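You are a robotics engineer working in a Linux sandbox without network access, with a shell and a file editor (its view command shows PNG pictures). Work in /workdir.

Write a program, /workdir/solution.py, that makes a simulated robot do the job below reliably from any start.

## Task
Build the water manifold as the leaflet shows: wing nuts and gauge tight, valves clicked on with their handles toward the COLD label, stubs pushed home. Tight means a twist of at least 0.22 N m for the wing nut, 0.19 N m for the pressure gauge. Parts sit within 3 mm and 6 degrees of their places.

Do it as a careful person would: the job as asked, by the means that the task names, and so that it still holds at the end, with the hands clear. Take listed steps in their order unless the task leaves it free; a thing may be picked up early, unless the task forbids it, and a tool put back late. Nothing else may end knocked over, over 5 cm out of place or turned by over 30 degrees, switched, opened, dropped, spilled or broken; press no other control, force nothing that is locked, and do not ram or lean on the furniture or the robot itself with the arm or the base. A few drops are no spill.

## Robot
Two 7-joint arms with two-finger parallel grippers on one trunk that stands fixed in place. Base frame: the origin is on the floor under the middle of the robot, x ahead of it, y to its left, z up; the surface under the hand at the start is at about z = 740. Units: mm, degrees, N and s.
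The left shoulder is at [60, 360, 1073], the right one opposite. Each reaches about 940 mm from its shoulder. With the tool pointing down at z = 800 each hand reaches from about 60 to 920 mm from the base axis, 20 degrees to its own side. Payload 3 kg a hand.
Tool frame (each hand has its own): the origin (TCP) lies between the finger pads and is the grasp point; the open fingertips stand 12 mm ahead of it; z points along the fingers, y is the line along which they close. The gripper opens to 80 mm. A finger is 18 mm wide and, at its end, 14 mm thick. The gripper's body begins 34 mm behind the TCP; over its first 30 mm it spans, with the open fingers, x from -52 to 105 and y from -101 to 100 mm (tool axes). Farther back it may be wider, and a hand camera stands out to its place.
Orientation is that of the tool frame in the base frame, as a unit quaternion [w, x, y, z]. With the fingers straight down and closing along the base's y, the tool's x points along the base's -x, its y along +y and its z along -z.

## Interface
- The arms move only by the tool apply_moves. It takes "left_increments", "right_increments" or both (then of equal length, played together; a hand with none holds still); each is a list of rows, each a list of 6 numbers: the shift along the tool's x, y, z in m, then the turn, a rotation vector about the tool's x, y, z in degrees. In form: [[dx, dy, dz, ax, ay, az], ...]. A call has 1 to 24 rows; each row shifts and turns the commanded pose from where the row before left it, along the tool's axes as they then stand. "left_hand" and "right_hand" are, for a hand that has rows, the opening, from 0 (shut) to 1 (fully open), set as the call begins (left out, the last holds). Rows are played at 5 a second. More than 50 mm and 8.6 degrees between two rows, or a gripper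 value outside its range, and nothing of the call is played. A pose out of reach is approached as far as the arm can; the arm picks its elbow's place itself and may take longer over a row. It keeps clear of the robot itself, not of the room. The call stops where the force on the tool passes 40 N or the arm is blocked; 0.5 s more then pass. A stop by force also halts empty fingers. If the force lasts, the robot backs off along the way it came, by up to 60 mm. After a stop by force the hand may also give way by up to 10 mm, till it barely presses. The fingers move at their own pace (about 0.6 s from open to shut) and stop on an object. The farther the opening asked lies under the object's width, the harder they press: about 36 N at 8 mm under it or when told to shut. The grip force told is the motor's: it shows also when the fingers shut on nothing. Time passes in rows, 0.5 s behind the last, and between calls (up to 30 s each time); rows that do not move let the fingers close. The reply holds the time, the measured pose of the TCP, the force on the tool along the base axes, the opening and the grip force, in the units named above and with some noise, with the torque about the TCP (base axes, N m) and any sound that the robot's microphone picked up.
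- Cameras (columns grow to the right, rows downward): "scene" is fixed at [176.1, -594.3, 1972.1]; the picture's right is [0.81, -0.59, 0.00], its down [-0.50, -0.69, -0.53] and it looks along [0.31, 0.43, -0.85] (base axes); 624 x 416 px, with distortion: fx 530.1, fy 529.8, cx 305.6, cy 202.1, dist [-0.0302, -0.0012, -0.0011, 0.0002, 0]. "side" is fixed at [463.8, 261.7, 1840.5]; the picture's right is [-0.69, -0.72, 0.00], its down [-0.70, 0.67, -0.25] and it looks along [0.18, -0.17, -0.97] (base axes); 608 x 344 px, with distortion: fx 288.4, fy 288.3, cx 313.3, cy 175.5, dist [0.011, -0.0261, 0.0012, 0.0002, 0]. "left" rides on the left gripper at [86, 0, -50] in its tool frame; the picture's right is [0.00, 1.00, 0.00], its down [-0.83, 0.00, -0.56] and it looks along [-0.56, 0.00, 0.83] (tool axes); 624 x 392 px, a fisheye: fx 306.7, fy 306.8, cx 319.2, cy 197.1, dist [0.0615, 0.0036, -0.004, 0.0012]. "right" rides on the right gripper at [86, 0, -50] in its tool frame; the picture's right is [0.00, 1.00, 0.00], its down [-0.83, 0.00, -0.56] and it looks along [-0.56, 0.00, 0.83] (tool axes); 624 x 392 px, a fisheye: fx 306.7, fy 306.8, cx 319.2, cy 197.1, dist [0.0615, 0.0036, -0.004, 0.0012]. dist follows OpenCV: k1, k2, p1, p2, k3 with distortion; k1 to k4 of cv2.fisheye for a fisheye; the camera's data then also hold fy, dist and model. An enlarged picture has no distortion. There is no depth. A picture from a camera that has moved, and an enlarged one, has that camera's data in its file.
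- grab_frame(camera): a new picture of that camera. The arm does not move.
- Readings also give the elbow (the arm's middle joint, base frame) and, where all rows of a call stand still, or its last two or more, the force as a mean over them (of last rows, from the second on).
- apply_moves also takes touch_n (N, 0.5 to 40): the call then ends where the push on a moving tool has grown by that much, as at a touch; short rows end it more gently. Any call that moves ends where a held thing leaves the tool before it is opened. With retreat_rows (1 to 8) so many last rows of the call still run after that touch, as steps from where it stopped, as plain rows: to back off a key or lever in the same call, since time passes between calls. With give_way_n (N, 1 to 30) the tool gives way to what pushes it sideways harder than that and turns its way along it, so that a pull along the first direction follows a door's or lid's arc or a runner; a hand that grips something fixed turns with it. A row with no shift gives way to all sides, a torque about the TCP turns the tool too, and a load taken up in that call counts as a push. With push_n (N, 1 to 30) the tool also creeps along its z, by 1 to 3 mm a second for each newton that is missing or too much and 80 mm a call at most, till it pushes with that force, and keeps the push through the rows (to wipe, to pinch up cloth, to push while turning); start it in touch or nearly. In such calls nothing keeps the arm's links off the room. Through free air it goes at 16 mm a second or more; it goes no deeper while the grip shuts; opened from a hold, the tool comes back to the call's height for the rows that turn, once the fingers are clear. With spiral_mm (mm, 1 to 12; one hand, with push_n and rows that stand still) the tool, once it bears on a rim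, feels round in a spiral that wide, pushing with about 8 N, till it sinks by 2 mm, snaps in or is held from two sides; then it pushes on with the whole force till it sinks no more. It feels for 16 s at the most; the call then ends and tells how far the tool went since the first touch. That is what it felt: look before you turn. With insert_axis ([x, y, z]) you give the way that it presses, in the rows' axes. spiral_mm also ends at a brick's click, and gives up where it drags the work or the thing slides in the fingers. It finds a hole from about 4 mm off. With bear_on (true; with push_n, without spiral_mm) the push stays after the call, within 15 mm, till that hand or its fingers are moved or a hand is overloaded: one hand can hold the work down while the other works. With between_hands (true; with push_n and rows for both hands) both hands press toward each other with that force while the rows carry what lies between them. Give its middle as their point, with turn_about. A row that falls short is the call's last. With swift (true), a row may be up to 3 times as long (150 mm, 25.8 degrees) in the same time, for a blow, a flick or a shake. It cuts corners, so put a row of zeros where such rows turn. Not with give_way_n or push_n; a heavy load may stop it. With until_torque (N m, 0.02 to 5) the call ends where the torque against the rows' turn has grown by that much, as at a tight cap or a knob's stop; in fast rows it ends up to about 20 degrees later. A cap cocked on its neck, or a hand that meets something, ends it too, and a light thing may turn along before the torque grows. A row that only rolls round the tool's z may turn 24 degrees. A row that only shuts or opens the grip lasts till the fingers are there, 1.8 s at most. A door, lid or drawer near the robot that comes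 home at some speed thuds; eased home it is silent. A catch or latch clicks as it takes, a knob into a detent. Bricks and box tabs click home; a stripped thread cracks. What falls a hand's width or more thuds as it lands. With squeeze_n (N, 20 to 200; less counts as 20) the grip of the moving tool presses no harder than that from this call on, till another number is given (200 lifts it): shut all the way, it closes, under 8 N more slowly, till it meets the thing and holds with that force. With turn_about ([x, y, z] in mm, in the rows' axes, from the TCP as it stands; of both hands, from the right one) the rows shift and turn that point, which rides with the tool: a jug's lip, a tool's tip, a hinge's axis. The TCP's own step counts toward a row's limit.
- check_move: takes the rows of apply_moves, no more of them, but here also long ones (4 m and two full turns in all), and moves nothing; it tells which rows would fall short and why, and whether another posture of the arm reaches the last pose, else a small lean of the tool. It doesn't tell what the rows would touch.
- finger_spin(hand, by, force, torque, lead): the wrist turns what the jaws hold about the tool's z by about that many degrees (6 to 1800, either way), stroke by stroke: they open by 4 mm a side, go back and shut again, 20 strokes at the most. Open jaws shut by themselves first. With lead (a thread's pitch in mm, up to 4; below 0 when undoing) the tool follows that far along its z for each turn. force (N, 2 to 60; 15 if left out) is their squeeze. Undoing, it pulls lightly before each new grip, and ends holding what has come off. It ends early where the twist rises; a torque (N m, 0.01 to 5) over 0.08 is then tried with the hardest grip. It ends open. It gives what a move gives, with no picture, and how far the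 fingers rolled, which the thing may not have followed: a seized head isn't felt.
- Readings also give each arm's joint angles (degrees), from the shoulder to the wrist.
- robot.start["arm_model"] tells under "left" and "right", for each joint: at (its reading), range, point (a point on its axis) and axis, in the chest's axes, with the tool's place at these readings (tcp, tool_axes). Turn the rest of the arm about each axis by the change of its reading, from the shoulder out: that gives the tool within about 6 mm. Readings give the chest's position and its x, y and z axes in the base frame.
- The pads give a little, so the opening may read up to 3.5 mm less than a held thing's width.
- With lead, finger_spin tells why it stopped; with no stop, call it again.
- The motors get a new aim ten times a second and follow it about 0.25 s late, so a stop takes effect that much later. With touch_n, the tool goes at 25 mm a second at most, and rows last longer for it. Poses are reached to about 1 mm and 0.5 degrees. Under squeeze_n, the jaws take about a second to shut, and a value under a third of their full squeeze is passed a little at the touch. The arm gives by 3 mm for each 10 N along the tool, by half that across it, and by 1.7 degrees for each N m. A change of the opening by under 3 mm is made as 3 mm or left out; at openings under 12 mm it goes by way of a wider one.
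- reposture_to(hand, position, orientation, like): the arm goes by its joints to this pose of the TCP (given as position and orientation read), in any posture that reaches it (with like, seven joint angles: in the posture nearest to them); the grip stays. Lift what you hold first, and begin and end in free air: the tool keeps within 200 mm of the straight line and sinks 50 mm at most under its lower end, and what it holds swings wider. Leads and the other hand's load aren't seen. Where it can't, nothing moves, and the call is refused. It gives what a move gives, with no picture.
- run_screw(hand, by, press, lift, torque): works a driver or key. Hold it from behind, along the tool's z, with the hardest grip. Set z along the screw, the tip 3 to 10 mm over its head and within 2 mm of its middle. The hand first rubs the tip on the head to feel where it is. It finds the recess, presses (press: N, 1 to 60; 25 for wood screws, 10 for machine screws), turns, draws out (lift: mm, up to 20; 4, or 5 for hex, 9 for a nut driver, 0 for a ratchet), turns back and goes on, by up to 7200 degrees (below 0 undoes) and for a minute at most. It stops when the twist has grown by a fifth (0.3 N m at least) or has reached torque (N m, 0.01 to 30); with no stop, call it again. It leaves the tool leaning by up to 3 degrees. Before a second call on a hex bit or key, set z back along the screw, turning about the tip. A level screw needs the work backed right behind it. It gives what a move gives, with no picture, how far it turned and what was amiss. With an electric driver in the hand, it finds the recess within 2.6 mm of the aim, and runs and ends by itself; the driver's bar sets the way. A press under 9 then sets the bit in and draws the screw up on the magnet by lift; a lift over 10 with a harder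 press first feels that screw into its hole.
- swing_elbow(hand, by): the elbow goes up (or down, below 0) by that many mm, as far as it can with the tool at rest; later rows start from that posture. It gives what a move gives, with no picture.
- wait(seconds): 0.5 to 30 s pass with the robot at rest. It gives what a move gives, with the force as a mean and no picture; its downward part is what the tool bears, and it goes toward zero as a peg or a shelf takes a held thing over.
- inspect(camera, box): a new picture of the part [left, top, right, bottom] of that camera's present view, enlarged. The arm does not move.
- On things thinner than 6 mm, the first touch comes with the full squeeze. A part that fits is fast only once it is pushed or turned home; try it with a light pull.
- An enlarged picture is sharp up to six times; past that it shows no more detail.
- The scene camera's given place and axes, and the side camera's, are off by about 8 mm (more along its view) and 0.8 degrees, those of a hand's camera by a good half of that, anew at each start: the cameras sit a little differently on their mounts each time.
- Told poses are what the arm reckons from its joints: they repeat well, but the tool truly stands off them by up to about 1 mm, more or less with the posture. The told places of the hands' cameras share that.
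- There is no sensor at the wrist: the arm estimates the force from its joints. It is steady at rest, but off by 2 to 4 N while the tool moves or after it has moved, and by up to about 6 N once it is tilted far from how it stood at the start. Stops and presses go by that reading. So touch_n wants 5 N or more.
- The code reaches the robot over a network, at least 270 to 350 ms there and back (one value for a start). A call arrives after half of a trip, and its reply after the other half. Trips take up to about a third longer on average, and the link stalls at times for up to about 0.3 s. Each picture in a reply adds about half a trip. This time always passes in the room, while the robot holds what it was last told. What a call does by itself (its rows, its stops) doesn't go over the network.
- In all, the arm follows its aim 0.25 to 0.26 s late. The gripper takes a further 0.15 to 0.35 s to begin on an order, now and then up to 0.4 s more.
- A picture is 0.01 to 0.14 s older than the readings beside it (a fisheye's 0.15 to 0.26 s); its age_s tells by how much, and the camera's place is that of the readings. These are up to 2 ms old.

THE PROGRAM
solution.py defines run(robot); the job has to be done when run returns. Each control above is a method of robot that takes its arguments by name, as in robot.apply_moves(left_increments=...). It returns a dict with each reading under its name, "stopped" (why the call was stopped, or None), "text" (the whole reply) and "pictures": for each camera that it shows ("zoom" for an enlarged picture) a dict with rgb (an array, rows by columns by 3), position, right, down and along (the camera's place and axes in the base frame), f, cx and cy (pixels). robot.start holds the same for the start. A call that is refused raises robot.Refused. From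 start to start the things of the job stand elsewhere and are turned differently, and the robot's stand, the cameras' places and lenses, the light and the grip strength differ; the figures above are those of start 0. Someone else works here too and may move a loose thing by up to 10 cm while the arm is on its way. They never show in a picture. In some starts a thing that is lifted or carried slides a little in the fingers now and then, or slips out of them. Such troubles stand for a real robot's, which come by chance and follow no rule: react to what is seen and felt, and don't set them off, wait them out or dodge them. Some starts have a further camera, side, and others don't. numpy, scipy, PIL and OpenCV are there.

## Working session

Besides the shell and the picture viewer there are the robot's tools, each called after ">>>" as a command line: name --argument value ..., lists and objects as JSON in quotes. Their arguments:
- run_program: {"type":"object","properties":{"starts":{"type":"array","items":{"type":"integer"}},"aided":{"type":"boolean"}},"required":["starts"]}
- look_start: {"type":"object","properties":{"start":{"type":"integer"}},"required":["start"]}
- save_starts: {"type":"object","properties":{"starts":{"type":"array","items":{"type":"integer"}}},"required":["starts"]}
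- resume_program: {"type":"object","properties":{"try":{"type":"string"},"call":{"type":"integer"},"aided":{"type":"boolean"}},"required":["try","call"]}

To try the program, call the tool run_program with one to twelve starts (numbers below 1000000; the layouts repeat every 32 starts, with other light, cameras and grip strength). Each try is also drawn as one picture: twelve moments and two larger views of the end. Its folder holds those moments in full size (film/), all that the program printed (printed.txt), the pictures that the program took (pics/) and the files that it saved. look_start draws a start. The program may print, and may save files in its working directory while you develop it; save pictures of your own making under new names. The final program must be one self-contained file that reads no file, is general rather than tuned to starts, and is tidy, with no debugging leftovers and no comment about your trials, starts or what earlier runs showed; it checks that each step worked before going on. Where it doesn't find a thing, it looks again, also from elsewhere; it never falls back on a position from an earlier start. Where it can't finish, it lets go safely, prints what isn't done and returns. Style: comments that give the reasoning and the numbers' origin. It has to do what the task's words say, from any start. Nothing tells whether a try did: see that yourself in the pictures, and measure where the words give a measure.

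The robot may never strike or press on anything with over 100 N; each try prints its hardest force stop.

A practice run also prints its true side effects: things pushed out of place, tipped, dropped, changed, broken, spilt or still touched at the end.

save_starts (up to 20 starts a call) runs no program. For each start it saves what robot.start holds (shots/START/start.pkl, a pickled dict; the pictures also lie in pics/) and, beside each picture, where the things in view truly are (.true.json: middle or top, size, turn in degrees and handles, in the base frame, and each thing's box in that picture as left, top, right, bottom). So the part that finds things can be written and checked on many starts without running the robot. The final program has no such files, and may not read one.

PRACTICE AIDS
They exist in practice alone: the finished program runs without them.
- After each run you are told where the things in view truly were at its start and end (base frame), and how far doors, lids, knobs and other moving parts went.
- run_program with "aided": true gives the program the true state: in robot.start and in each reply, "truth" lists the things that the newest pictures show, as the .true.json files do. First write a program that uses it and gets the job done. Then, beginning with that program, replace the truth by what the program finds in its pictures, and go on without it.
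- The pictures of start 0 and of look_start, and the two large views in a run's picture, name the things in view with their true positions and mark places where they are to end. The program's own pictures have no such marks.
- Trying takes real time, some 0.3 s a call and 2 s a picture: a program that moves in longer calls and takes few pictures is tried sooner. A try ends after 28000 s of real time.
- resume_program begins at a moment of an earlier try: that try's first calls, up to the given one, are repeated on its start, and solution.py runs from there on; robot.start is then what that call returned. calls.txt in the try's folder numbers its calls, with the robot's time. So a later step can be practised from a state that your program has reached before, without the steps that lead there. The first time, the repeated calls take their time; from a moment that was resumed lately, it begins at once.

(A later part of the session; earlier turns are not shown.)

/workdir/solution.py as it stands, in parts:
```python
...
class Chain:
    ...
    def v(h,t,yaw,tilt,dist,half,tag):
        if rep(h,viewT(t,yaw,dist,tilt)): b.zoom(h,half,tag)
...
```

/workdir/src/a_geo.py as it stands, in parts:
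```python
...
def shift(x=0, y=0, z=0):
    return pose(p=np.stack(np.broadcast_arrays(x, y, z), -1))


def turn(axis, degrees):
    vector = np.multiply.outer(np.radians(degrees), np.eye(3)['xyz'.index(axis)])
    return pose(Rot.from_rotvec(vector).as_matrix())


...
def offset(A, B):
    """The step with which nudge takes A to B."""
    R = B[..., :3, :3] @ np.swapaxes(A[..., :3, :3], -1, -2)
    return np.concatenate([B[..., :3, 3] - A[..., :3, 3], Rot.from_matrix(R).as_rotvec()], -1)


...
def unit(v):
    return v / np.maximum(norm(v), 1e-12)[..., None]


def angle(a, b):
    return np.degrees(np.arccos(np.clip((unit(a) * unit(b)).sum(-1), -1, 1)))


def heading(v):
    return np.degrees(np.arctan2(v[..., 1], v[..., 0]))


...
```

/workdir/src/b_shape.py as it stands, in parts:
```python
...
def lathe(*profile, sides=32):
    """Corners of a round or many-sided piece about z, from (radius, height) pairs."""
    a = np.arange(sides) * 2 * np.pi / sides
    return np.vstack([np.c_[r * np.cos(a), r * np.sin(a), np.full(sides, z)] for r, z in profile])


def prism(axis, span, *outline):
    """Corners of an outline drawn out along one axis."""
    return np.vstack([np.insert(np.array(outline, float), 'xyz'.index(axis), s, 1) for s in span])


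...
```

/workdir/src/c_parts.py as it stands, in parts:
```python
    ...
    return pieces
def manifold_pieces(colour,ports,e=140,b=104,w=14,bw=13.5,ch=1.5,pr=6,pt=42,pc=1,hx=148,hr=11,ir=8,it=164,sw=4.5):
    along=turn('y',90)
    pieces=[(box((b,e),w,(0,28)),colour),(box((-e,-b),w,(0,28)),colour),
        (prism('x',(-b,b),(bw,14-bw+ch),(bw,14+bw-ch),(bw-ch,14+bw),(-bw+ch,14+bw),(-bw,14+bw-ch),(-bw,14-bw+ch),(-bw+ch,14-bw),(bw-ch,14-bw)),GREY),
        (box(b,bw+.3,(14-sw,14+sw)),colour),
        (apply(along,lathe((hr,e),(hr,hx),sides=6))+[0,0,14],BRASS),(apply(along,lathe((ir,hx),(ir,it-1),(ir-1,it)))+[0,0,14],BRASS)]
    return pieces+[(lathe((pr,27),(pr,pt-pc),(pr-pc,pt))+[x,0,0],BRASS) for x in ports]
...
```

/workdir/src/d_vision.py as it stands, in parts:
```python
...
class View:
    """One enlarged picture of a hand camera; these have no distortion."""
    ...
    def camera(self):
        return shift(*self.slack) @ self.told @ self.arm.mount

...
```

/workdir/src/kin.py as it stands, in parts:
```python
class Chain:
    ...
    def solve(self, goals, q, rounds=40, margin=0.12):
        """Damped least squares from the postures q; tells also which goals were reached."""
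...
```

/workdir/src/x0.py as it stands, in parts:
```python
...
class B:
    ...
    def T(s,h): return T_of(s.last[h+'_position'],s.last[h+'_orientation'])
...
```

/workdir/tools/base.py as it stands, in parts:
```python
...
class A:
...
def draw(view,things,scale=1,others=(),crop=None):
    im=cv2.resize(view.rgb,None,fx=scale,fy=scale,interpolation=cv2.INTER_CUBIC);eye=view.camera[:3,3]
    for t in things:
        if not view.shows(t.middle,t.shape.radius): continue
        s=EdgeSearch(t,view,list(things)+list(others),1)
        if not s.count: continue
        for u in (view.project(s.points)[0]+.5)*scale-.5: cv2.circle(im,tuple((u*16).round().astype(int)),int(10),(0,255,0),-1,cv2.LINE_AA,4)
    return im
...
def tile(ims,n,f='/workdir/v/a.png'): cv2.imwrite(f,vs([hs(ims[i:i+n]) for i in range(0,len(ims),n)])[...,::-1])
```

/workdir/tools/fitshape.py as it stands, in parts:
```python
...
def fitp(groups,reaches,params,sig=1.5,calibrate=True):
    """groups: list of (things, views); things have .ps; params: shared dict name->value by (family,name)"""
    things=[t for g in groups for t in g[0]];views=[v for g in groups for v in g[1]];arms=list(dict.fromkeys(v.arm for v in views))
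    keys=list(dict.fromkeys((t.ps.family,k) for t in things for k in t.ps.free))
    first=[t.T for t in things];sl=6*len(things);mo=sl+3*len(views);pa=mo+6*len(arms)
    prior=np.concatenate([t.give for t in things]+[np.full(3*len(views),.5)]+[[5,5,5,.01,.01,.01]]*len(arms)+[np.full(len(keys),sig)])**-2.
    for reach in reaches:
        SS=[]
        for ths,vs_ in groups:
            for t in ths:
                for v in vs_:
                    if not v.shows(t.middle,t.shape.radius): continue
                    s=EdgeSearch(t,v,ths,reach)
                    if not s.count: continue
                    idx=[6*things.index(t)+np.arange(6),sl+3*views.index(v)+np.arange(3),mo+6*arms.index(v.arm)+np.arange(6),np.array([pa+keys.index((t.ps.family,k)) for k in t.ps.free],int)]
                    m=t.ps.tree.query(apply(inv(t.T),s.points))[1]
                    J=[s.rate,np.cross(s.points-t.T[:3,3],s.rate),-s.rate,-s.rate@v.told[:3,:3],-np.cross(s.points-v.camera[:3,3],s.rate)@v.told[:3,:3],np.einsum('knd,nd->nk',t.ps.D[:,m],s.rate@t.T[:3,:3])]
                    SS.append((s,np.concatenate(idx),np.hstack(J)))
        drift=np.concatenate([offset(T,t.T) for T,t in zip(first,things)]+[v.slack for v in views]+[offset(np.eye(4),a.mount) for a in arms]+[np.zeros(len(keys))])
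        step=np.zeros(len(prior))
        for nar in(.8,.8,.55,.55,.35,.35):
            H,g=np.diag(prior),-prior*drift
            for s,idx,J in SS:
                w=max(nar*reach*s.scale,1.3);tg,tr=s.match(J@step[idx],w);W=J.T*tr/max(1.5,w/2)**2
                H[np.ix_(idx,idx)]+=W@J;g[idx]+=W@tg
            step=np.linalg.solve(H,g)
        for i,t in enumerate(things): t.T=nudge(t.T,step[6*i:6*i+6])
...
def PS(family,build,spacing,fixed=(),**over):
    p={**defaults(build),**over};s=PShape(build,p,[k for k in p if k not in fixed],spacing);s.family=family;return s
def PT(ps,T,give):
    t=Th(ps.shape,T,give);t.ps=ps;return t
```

View /workdir/v/a.png

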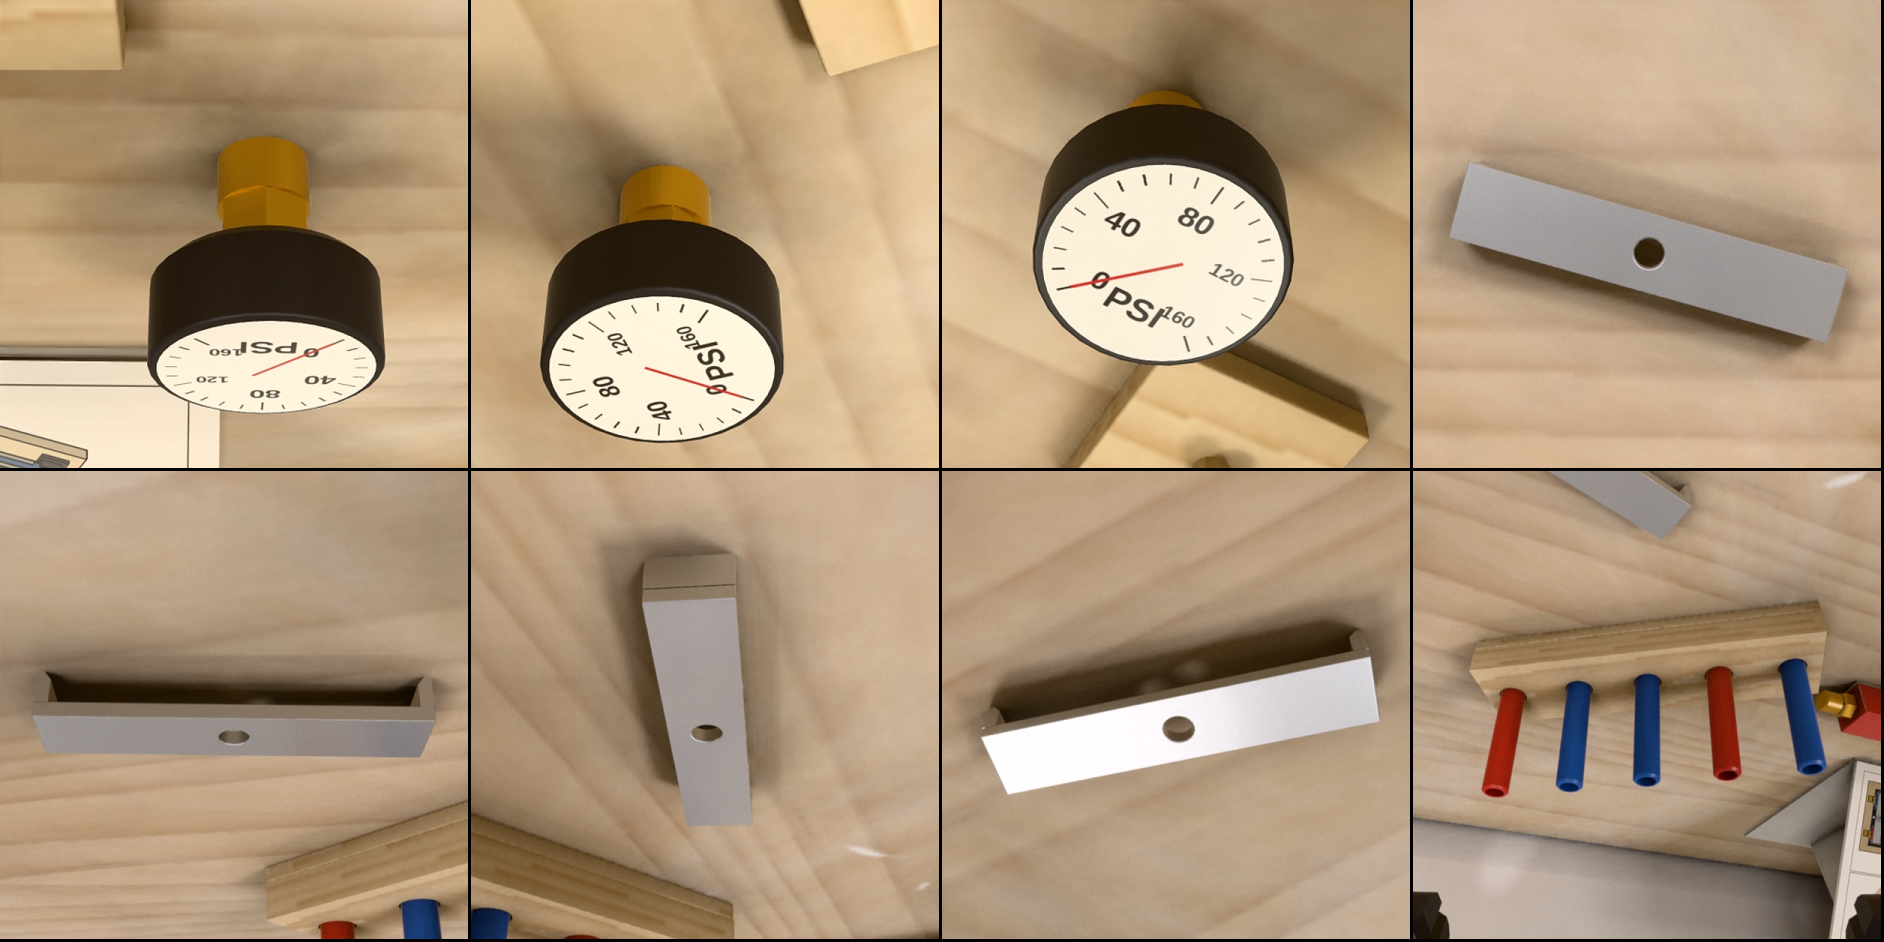

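View /workdir/v/b.png

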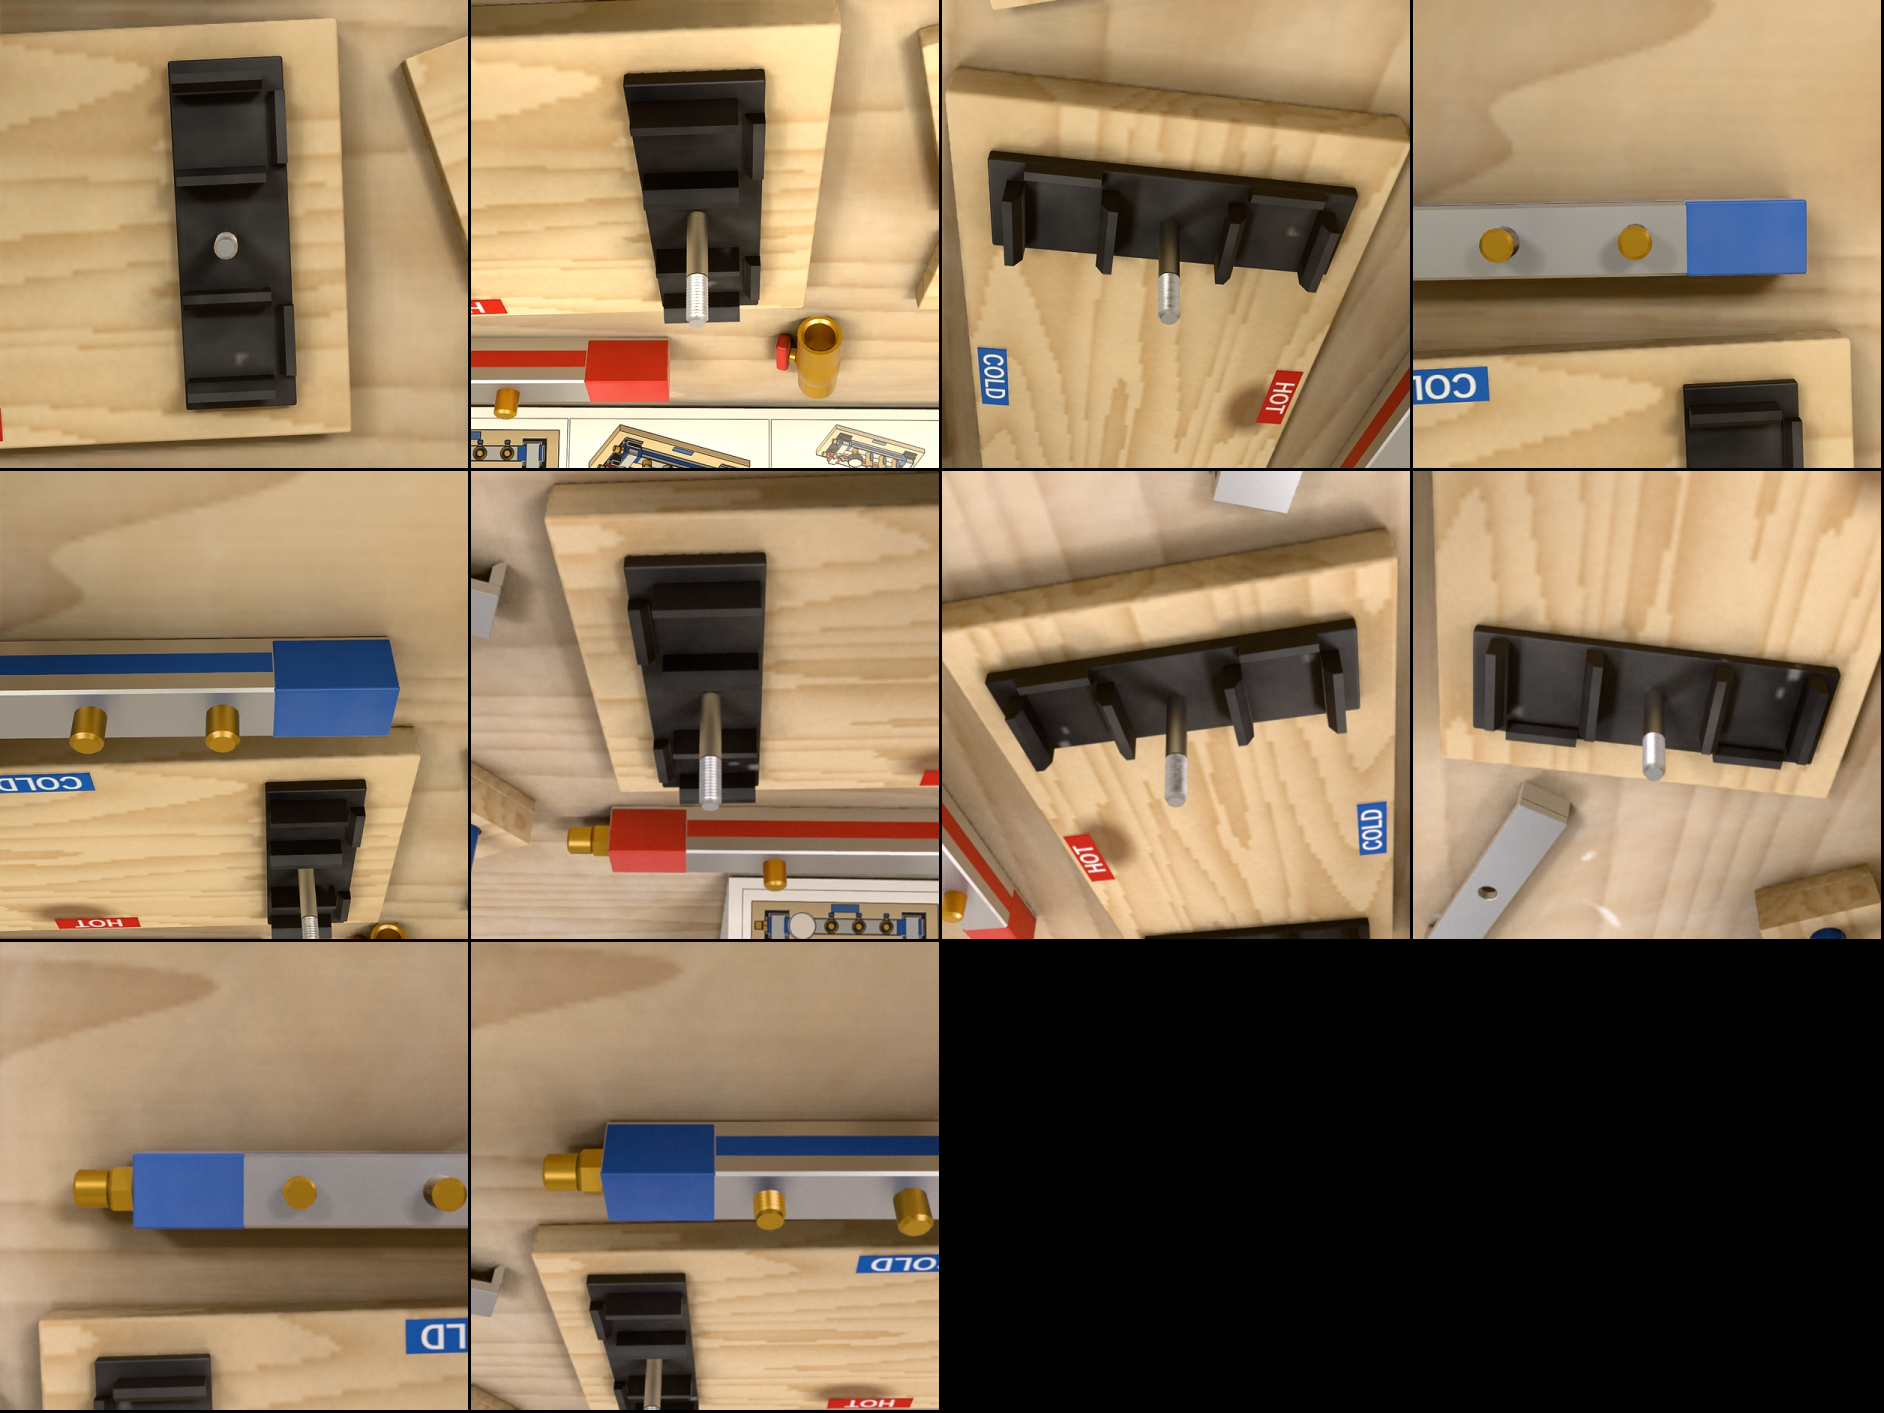

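```bash
cd /workdir && cat > tools/f1.py <<'E'
exec(open('/workdir/tools/fitshape.py').read())
S=pickle.load(open('runs/009_start0/shots.pkl','rb'))
SV=pickle.load(open('runs/007_start0/shots.pkl','rb'))
arms={h:A(h) for h in('left','right')}
VS=[View(s,arms[s['hand']]) for s in SV]
V=[View(s,arms[s['hand']]) for s in S]
def man(col,ports,**k):
    def b(e=140,b=96,w=14,bw=13.5,ch=1.5,pr=6,pt=42,pc=1,hx=148,hr=9.5,ir=7,it=164,sw=4.5,p0=0,p1=0,p2=0,p3=0):
        return manifold_pieces(col,[p+d for p,d in zip(ports,(p0,p1,p2,p3))],e,b,w,bw,ch,pr,pt,pc,hx,hr,ir,it,sw)
    return b
flat=(10,10,.01,1e-4,1e-4,.3)
pb=PS('board',board_pieces,4,wh=40,wc=33,sr=4,wo=20,sh=28,sc=25,sy=15,lx=22,ly0=70,ly1=83)
pc=PS('cold',man(BLUE,(-75,-27,24,77)),3);ph=PS('hot',man(RED,(-50,51)),3,fixed=('p2','p3'))
board=PT(pb,shift(674,66,740)@turn('z',-88),flat)
cold=PT(pc,shift(543,60,740)@turn('z',-89)@shift(-12),flat)
hot=PT(ph,shift(826,18,740)@turn('z',-90)@shift(-12),flat)
th=[board,cold,hot]
fit(th,VS,reaches=(12,8,5,3,2),calibrate=True)
for a in arms.values(): print(offset(np.eye(4),a.mount)*[1,1,1,57,57,57])
W=V[3:13]
fit(th,W+VS,reaches=(5,3,2),calibrate=True)
fitp([(th,W+VS)],(3,3,2.5,2,2,1.5,1.5,1,1,1),{})
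for t in th: print(t.T[:3,3],heading(t.T[:3,0]))
for a in arms.values(): print(offset(np.eye(4),a.mount)*[1,1,1,57,57,57])
print([v.slack for v in W])
tile([draw(W[i],th) for i in(1,2,4,5,6,9)],3)
pickle.dump({h:a.mount for h,a in arms.items()},open('v/mount0.pkl','wb'))
E
time python tools/f1.py
```

```text
[-0.43 -0.72 -9.96  0.16  0.36  0.2 ]
[ 0.27 -2.51 -6.51  0.13 -0.06 -0.44]
board T=17.51, F=18.63, px0=102.42, px1=147.41, py=70.01, wx0=102.28, wx1=138.38, gap=14.66, wo=21.10, wt=17.54, wh=36.25, wc=32.12, sx0=139.94, sxt=143.35, sx1=147.38, sh=29.17, sc=25.17, sy=14.07, sr=3.97, stud=122.29, lane=42.19, top=71.41, lx=24.63, ly0=67.51, ly1=81.25
cold e=142.35, b=96.80, w=14.15, bw=14.05, ch=1.16, pr=6.28, pt=40.56, pc=-0.01, hx=147.74, hr=9.64, ir=7.27, it=162.71, sw=5.10, p0=-2.19, p1=0.00, p2=-0.99, p3=-0.06
hot e=142.08, b=96.79, w=14.11, bw=14.02, ch=1.32, pr=6.27, pt=42.14, pc=1.57, hx=147.72, hr=9.47?, ir=8.27, it=162.35, sw=5.01, p0=-2.03, p1=-3.05
[674.73  66.45 739.98] -87.58808118533534
[542.56  70.24 740.01] -89.36418309901205
[827.87  28.39 740.01] -90.31720628891811
[ 0.51 -3.12 -9.35 -0.11  0.24  0.24]
[-0.31 -4.12 -6.02  0.07  0.   -0.44]
[array([ 0.19, -0.16,  0.45]), array([ 0.66,  0.12, -0.57]), array([-0.17,  0.43,  0.02]), array([-0.38, -0.05, -0.16]), array([-0.19, -0.07, -0.25]), array([-0.04, -0.04, -1.11]), array([ 0.15, -0.58,  0.05]), array([ 0.18, -0.04,  0.05]), array([-0.02, -0.13, -0.46]), array([-0.52, -0.43, -0.5 ])]
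real	0m10.129s
user	0m17.997s
sys	0m0.615s
```

View /workdir/v/a.png

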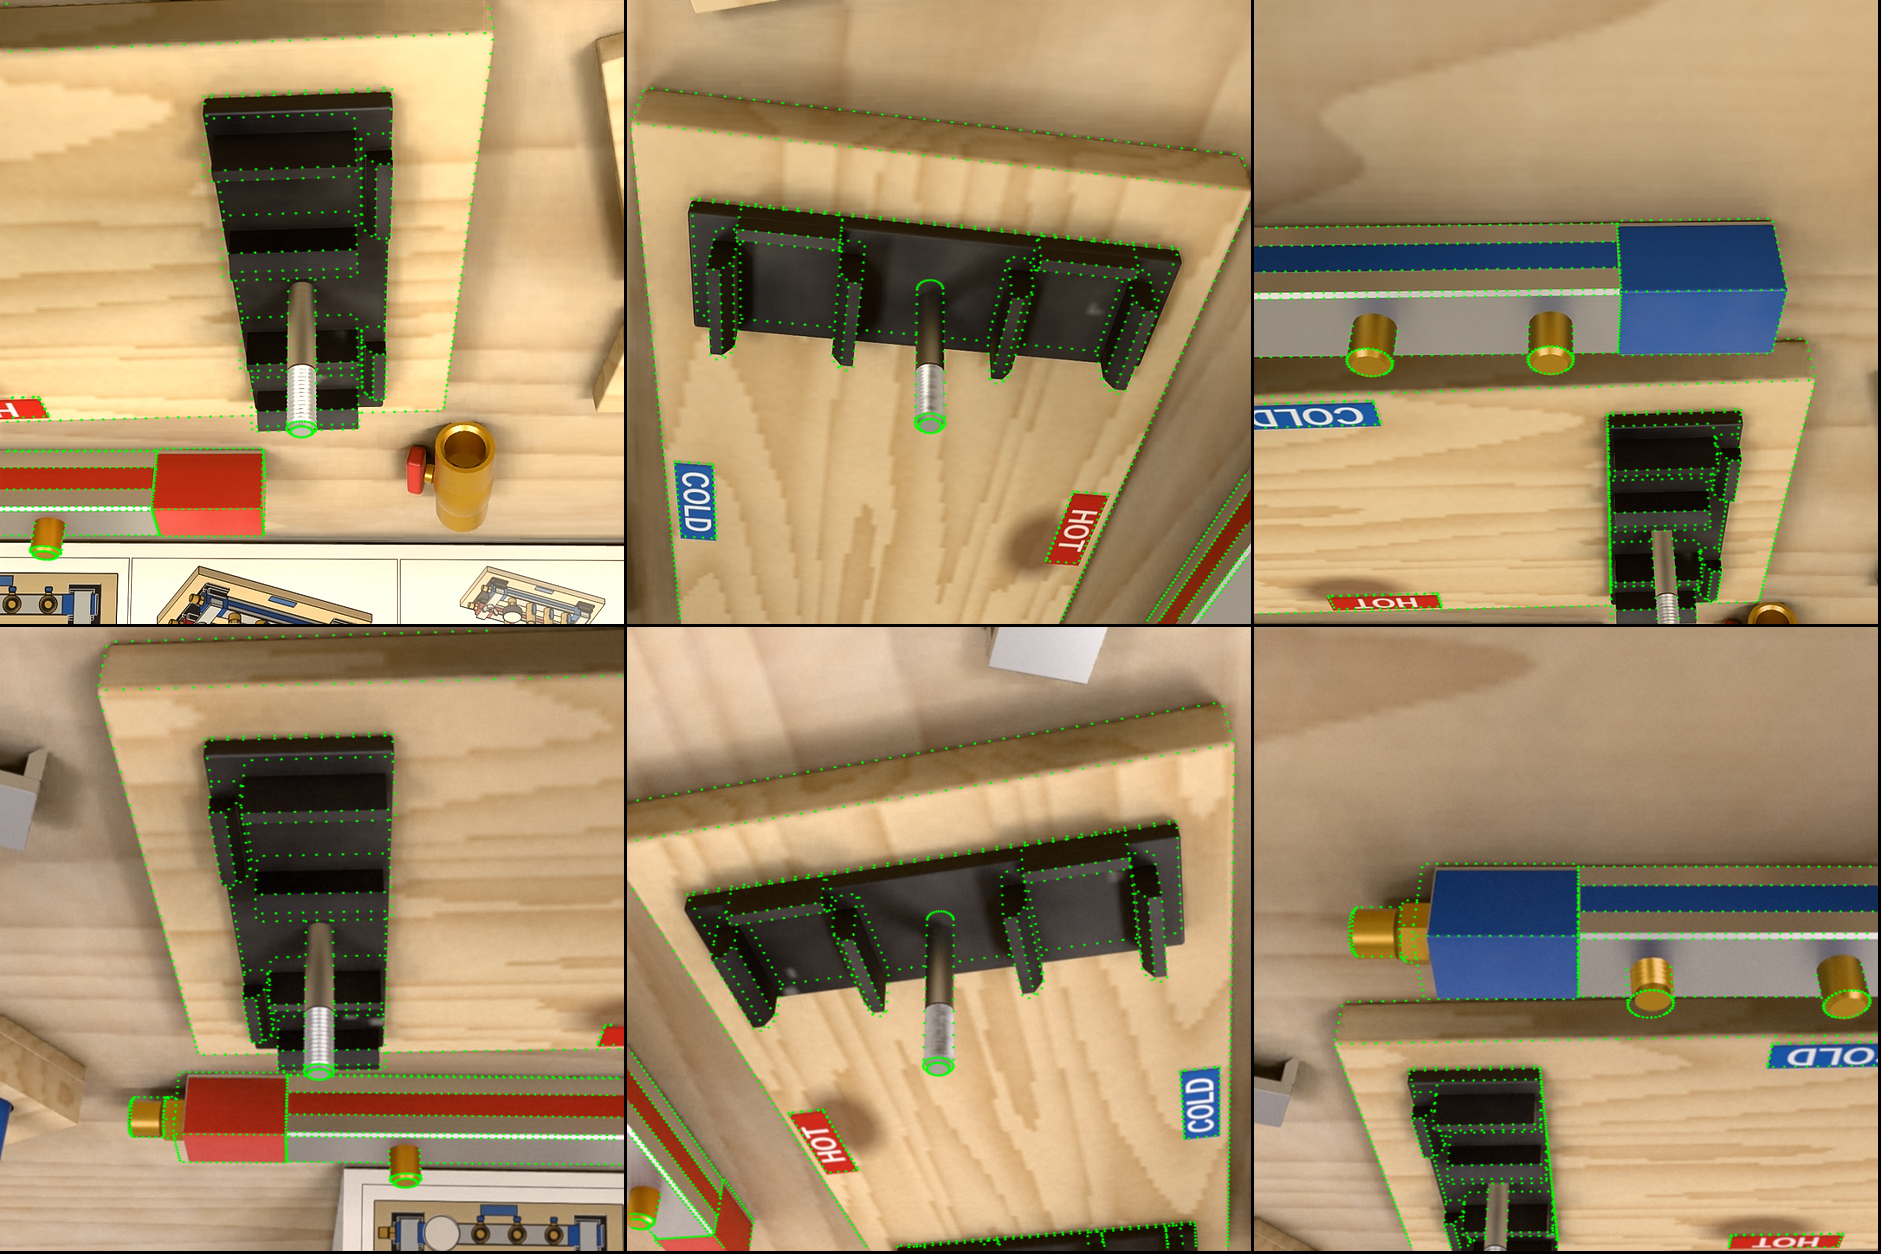

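```bash
cd /workdir && python - <<'E'
s=open('src/c_parts.py').read()
s=s.replace("sw=4.5):\n    along","sw=4.5,b2=99):\n    along").replace("(box((b,e),w,(0,28)),colour)","(box((b2,e),w,(0,28)),colour)").replace("prism('x',(-b,b),(bw","prism('x',(-b,b2),(bw").replace("(box(b,bw+.3,","(box((-b,b2),bw+.1,")
open('src/c_parts.py','w').write(s)
s=open('tools/f1.py').read()
s=s.replace("def b(e=140,b=96,w=14,bw=13.5,ch=1.5,pr=6,pt=42,pc=1,hx=148,hr=9.5,ir=7,it=164,sw=4.5,","def b(e=140,b=94.5,b2=99,w=14.1,bw=14,ch=1.3,pr=6.2,pt=42,pc=1.2,hx=149,hr=9.5,ir=7.2,it=164,sw=5,").replace("it,sw)\n","it,sw,b2)\n")
s=s.replace("wh=40,wc=33,sr=4,wo=20,sh=28,sc=25,sy=15,lx=22,ly0=70,ly1=83","F=24,wh=42,wc=38,sr=4,wo=21,sh=33,sc=29,sy=14,lx=25,ly0=67.5,ly1=81.5,py=70,px0=102.4,px1=147.4,wx0=104,wx1=140").replace("(-75,-27,24,77)","(-75,-25,25,75)").replace("(-50,51)","(-50,50)")
s=s.replace("(3,3,2.5,2,2,1.5,1.5,1,1,1)","(2,2,2,1.5,1.5,1,1,1)").replace("(1,2,4,5,6,9)","(1,2,4,6,7,9)")
open('tools/f1.py','w').write(s)
E
time python tools/f1.py
```

```text
[ 0.18 -2.46 -9.59 -0.07  0.28  0.23]
[ 0.69 -3.69 -6.16  0.01 -0.06 -0.47]
board T=17.56, F=23.89, px0=102.41, px1=147.22, py=70.11, wx0=102.31, wx1=138.37, gap=14.65, wo=21.09, wt=17.54, wh=36.25, wc=32.12, sx0=139.95, sxt=143.36, sx1=147.40, sh=29.27, sc=25.21, sy=14.09, sr=3.97, stud=122.31, lane=42.19, top=71.47, lx=24.73, ly0=67.48, ly1=81.25
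cold e=140.46, b=94.92, b2=98.81, w=14.14, bw=14.05, ch=1.15, pr=6.28, pt=40.61, pc=-0.00, hx=149.73, hr=9.54, ir=7.29, it=164.70, sw=5.10, p0=-0.32, p1=-0.15, p2=0.04, p3=3.89
hot e=140.01, b=94.66, b2=98.89, w=14.15, bw=14.09, ch=1.35, pr=6.28, pt=42.18, pc=1.56, hx=149.86, hr=8.90?, ir=8.36, it=164.41, sw=5.02, p0=0.11, p1=0.03
[674.8   66.44 739.99] -87.588282075246
[542.63  72.15 740.01] -89.35611948409833
[827.85  30.47 740.01] -90.33013490501524
[ 0.57 -3.03 -9.32 -0.11  0.23  0.23]
[-0.29 -3.83 -5.99  0.1  -0.   -0.45]
[array([ 0.19, -0.13,  0.37]), array([ 0.36,  0.08, -0.45]), array([-0.13,  0.39,  0.  ]), array([-0.4 , -0.04, -0.18]), array([-0.05, -0.05, -0.33]), array([-0.24, -0.04, -1.06]), array([ 0.21, -0.52, -0.04]), array([0.23, 0.02, 0.02]), array([-0.1 , -0.21, -0.48]), array([-0.44, -0.56, -0.6 ])]
real	0m9.031s
user	0m15.756s
sys	0m0.643s
```

View /workdir/v/a.png

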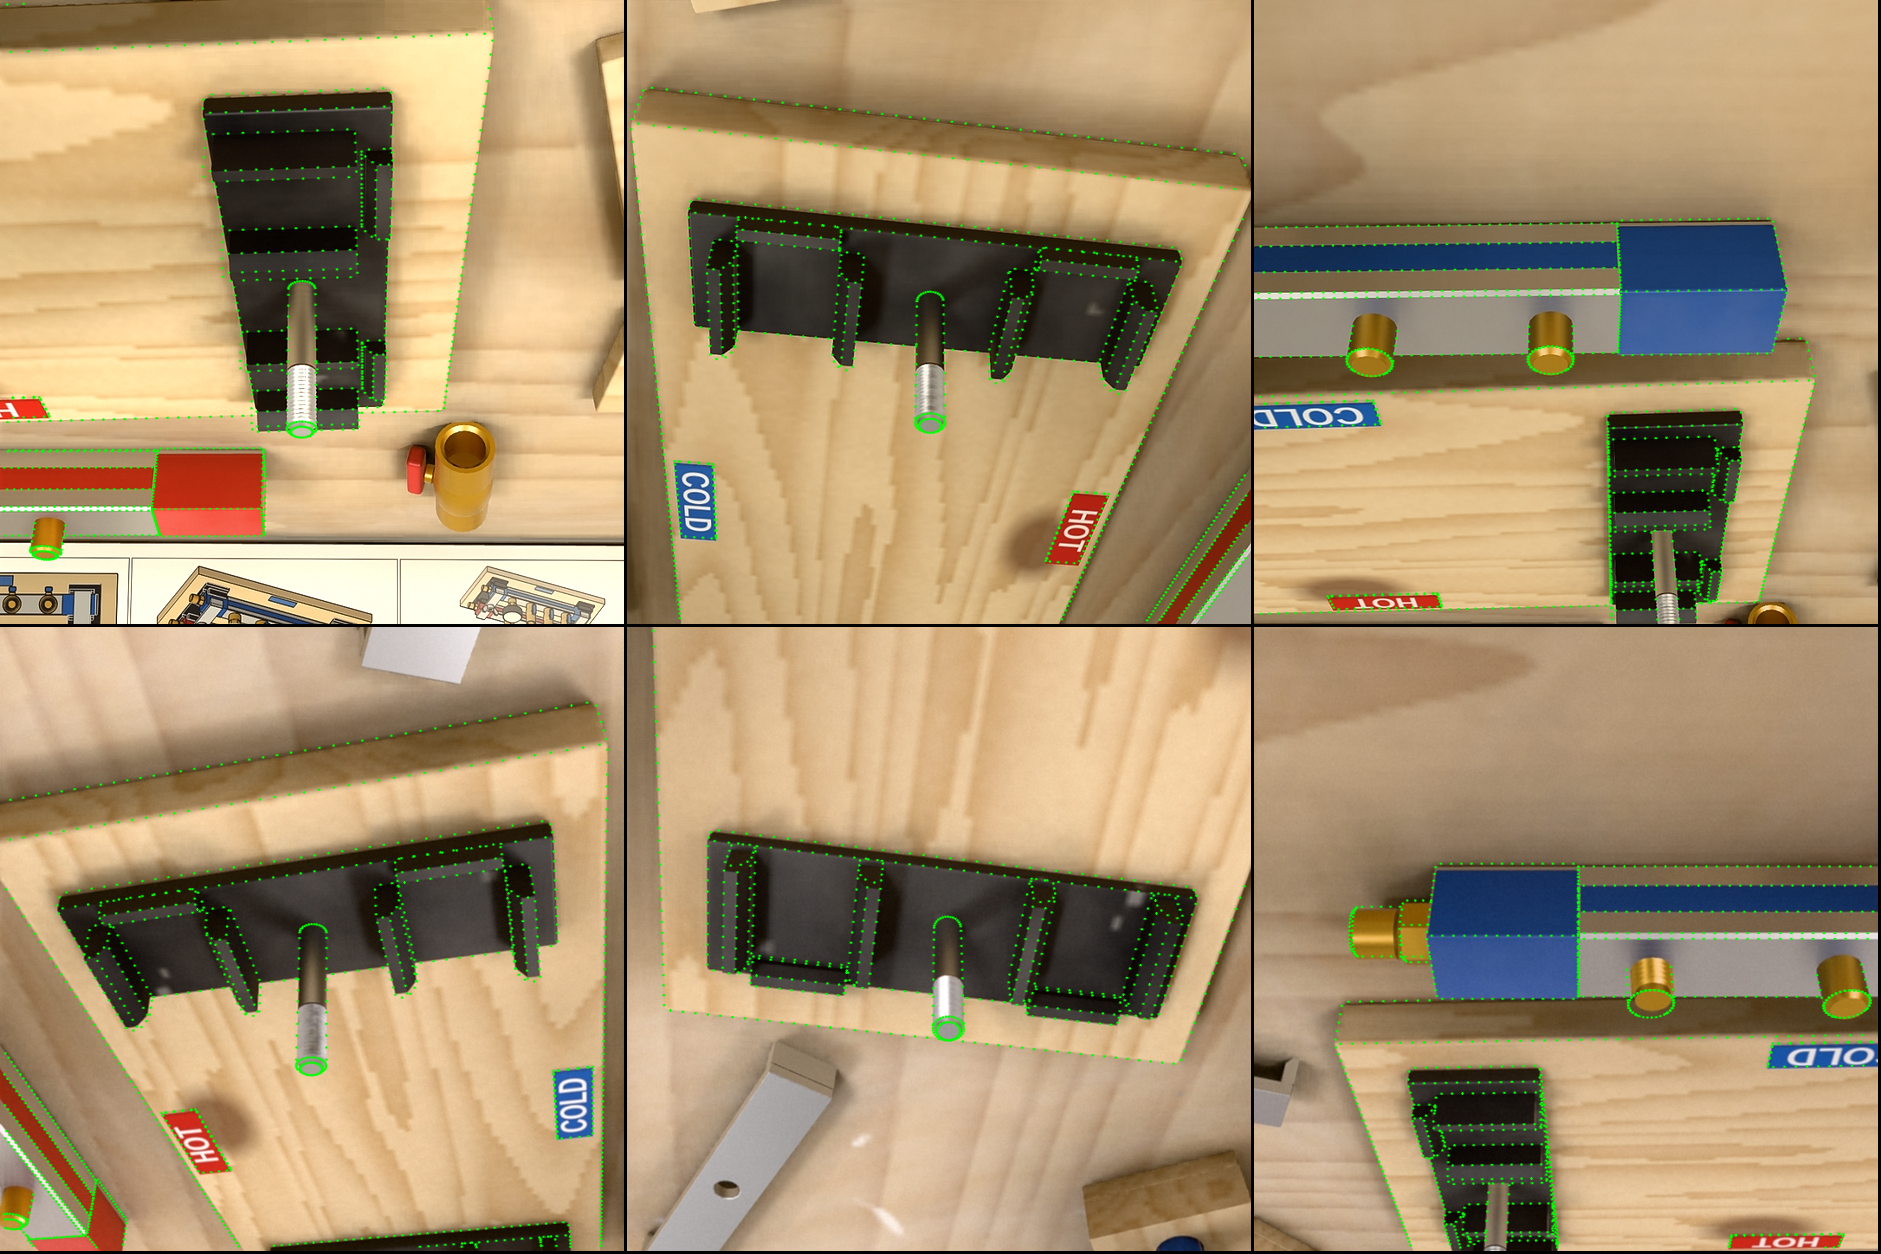

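```bash
cd /workdir && cat > tools/f2.py <<'E'
exec(open('/workdir/tools/fitshape.py').read())
S=pickle.load(open('runs/009_start0/shots.pkl','rb'))
SV=pickle.load(open('runs/007_start0/shots.pkl','rb'))
arms={h:A(h) for h in('left','right')}
M=pickle.load(open('v/mount0.pkl','rb'))
for h in arms: arms[h].mount=M[h]
VS=[View(s,arms[s['hand']]) for s in SV]
V=[View(s,arms[s['hand']]) for s in S]
def tri(obs):
    H=np.zeros((3,3));g=np.zeros(3)
    for v,uv in obs:
        d=unit(v.camera[:3,:3]@np.r_[(np.array(uv)-v.centre)/v.f,1]);P=np.eye(3)-np.outer(d,d);H+=P;g+=P@v.camera[:3,3]
    return np.linalg.solve(H,g)
top=tri([(V[0],(266/.75,366/.75)),(V[1],((662-471)/.75,369/.75)),(V[2],((1163-942)/.75,263/.75))]);print(top)
def gauge(r=9,z0=14,hr=8.5,z1=25,cr=16,z2=27,R=20,c=1,H=top[2]-740,D=19,rc=1):
    return [(lathe((r,0),(r,z0-rc),(r-rc,z0)),BRASS),(lathe((hr,z0),(hr,z1),sides=6),BRASS),(lathe((cr,z1),(R,z2),(R,H-c),(D,H)),BLACK)]
def strap(w=12,l=61,top=16,u=10,leg=56.5,b=5,lz=4,lb=59.5):
    foot=prism('y',(-w,w),(leg,u),(l,u),(l,0),(lb,0),(leg,lz))
    return [(box(l,w,(u,top)),GREY),(foot,GREY),(foot*[-1,1,1],GREY),(lathe((b,top),(b,top+.25)),UNSURE)]
flat=(10,10,.01,1e-4,1e-4,.3)
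g=PT(PS('gauge',gauge,2),shift(top[0],top[1],740),flat)
st=PT(PS('strap',strap,2),shift(710,-346,740)@turn('z',-15+90),flat)
cols=[BLUE,RED,BLUE,BLUE,RED]
ps={c:PS('stub',lambda r=8,c_=1,b=5.5,L=90,c=c:[(lathe((r,22),(r,L-c_),(r-c_,L)),c),(lathe((b,L),(b,L+.25)),UNSURE)],3,fixed=('c',)) for c in(BLUE,RED)}
stubs=[PT(ps[c],shift(x,y,748),(3,3,.01,.03,.03,1e-4)) for c,(x,y) in zip(cols,[(791,-182),(814,-222),(837,-261),(860,-301),(883,-341)])]
fit([g],V[:3],reaches=(4,2));fit([st],V[13:17],reaches=(4,2));fit(stubs,V[17:]+VS,reaches=(4,2))
class Fix: pass
import builtins
fitp([([g],V[:3]),([st],V[13:17]),(stubs,V[17:]+VS)],(3,2,2,1.5,1.5,1,1,1),{})
for a in arms.values(): print(offset(np.eye(4),a.mount)*[1,1,1,57,57,57])
for t in[g,st]+stubs: print(t.T[:3,3],heading(t.T[:3,0]),angle(t.T[:3,2],UP))
tile([draw(V[0],[g]),draw(V[1],[g]),draw(V[17],stubs)]+[draw(V[i],[st]) for i in(14,15,16)],3)
E
sed -i 's/\[\[5,5,5,.01,.01,.01\]\]\*len(arms)/[[5,5,5,.01,.01,.01] if calibrate else [.3,.3,.3,1e-3,1e-3,1e-3]]*len(arms)/; s/\[offset(np.eye(4),a.mount) for a in arms\]/[offset(np.eye(4),a.mount)*calibrate for a in arms]/' tools/fitshape.py
sed -i 's/,1,1,1),{})/,1,1,1),{},calibrate=False)/' tools/f2.py
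time python tools/f2.py
```

```text
[814.14 388.61 791.96]
gauge r=10.47, z0=13.06, hr=11.79, z1=27.68?, cr=18.13?, z2=31.28, R=23.78, c=-2.33?, H=50.68?, D=20.63?, rc=-0.01
strap w=12.02, l=60.88, top=18.14?, u=13.30?, leg=56.75, b=4.79, lz=5.35?, lb=61.08?
stub r=7.71, c_=1.97, b=5.54, L=94.59
stub r=7.71, c_=1.97, b=5.54, L=94.59
[ 1.1  -4.4  -9.39 -0.37  0.09  0.29]
[-0.61 -2.74 -7.04  0.01  0.04 -0.28]
[814.44 388.86 740.  ] -0.6956519375188732 0.0014767606541899278
[ 710.68 -345.66  740.  ] 74.52033598319976 0.0026965338746326724
[ 790.28 -182.38  748.  ] -0.0007136473724770481 0.41570286592701444
[ 813.19 -222.2   748.  ] -0.0012714444717867102 0.4515607816490866
[ 836.17 -261.72  748.  ] -0.0005707508677755858 0.43820535999205384
[ 859.1  -301.22  748.  ] -0.0004604347135129369 0.4230896520073322
[ 882.23 -340.87  748.  ] -0.0007706645054566285 0.34828442054482495
real	0m3.195s
user	0m3.855s
sys	0m0.519s
```

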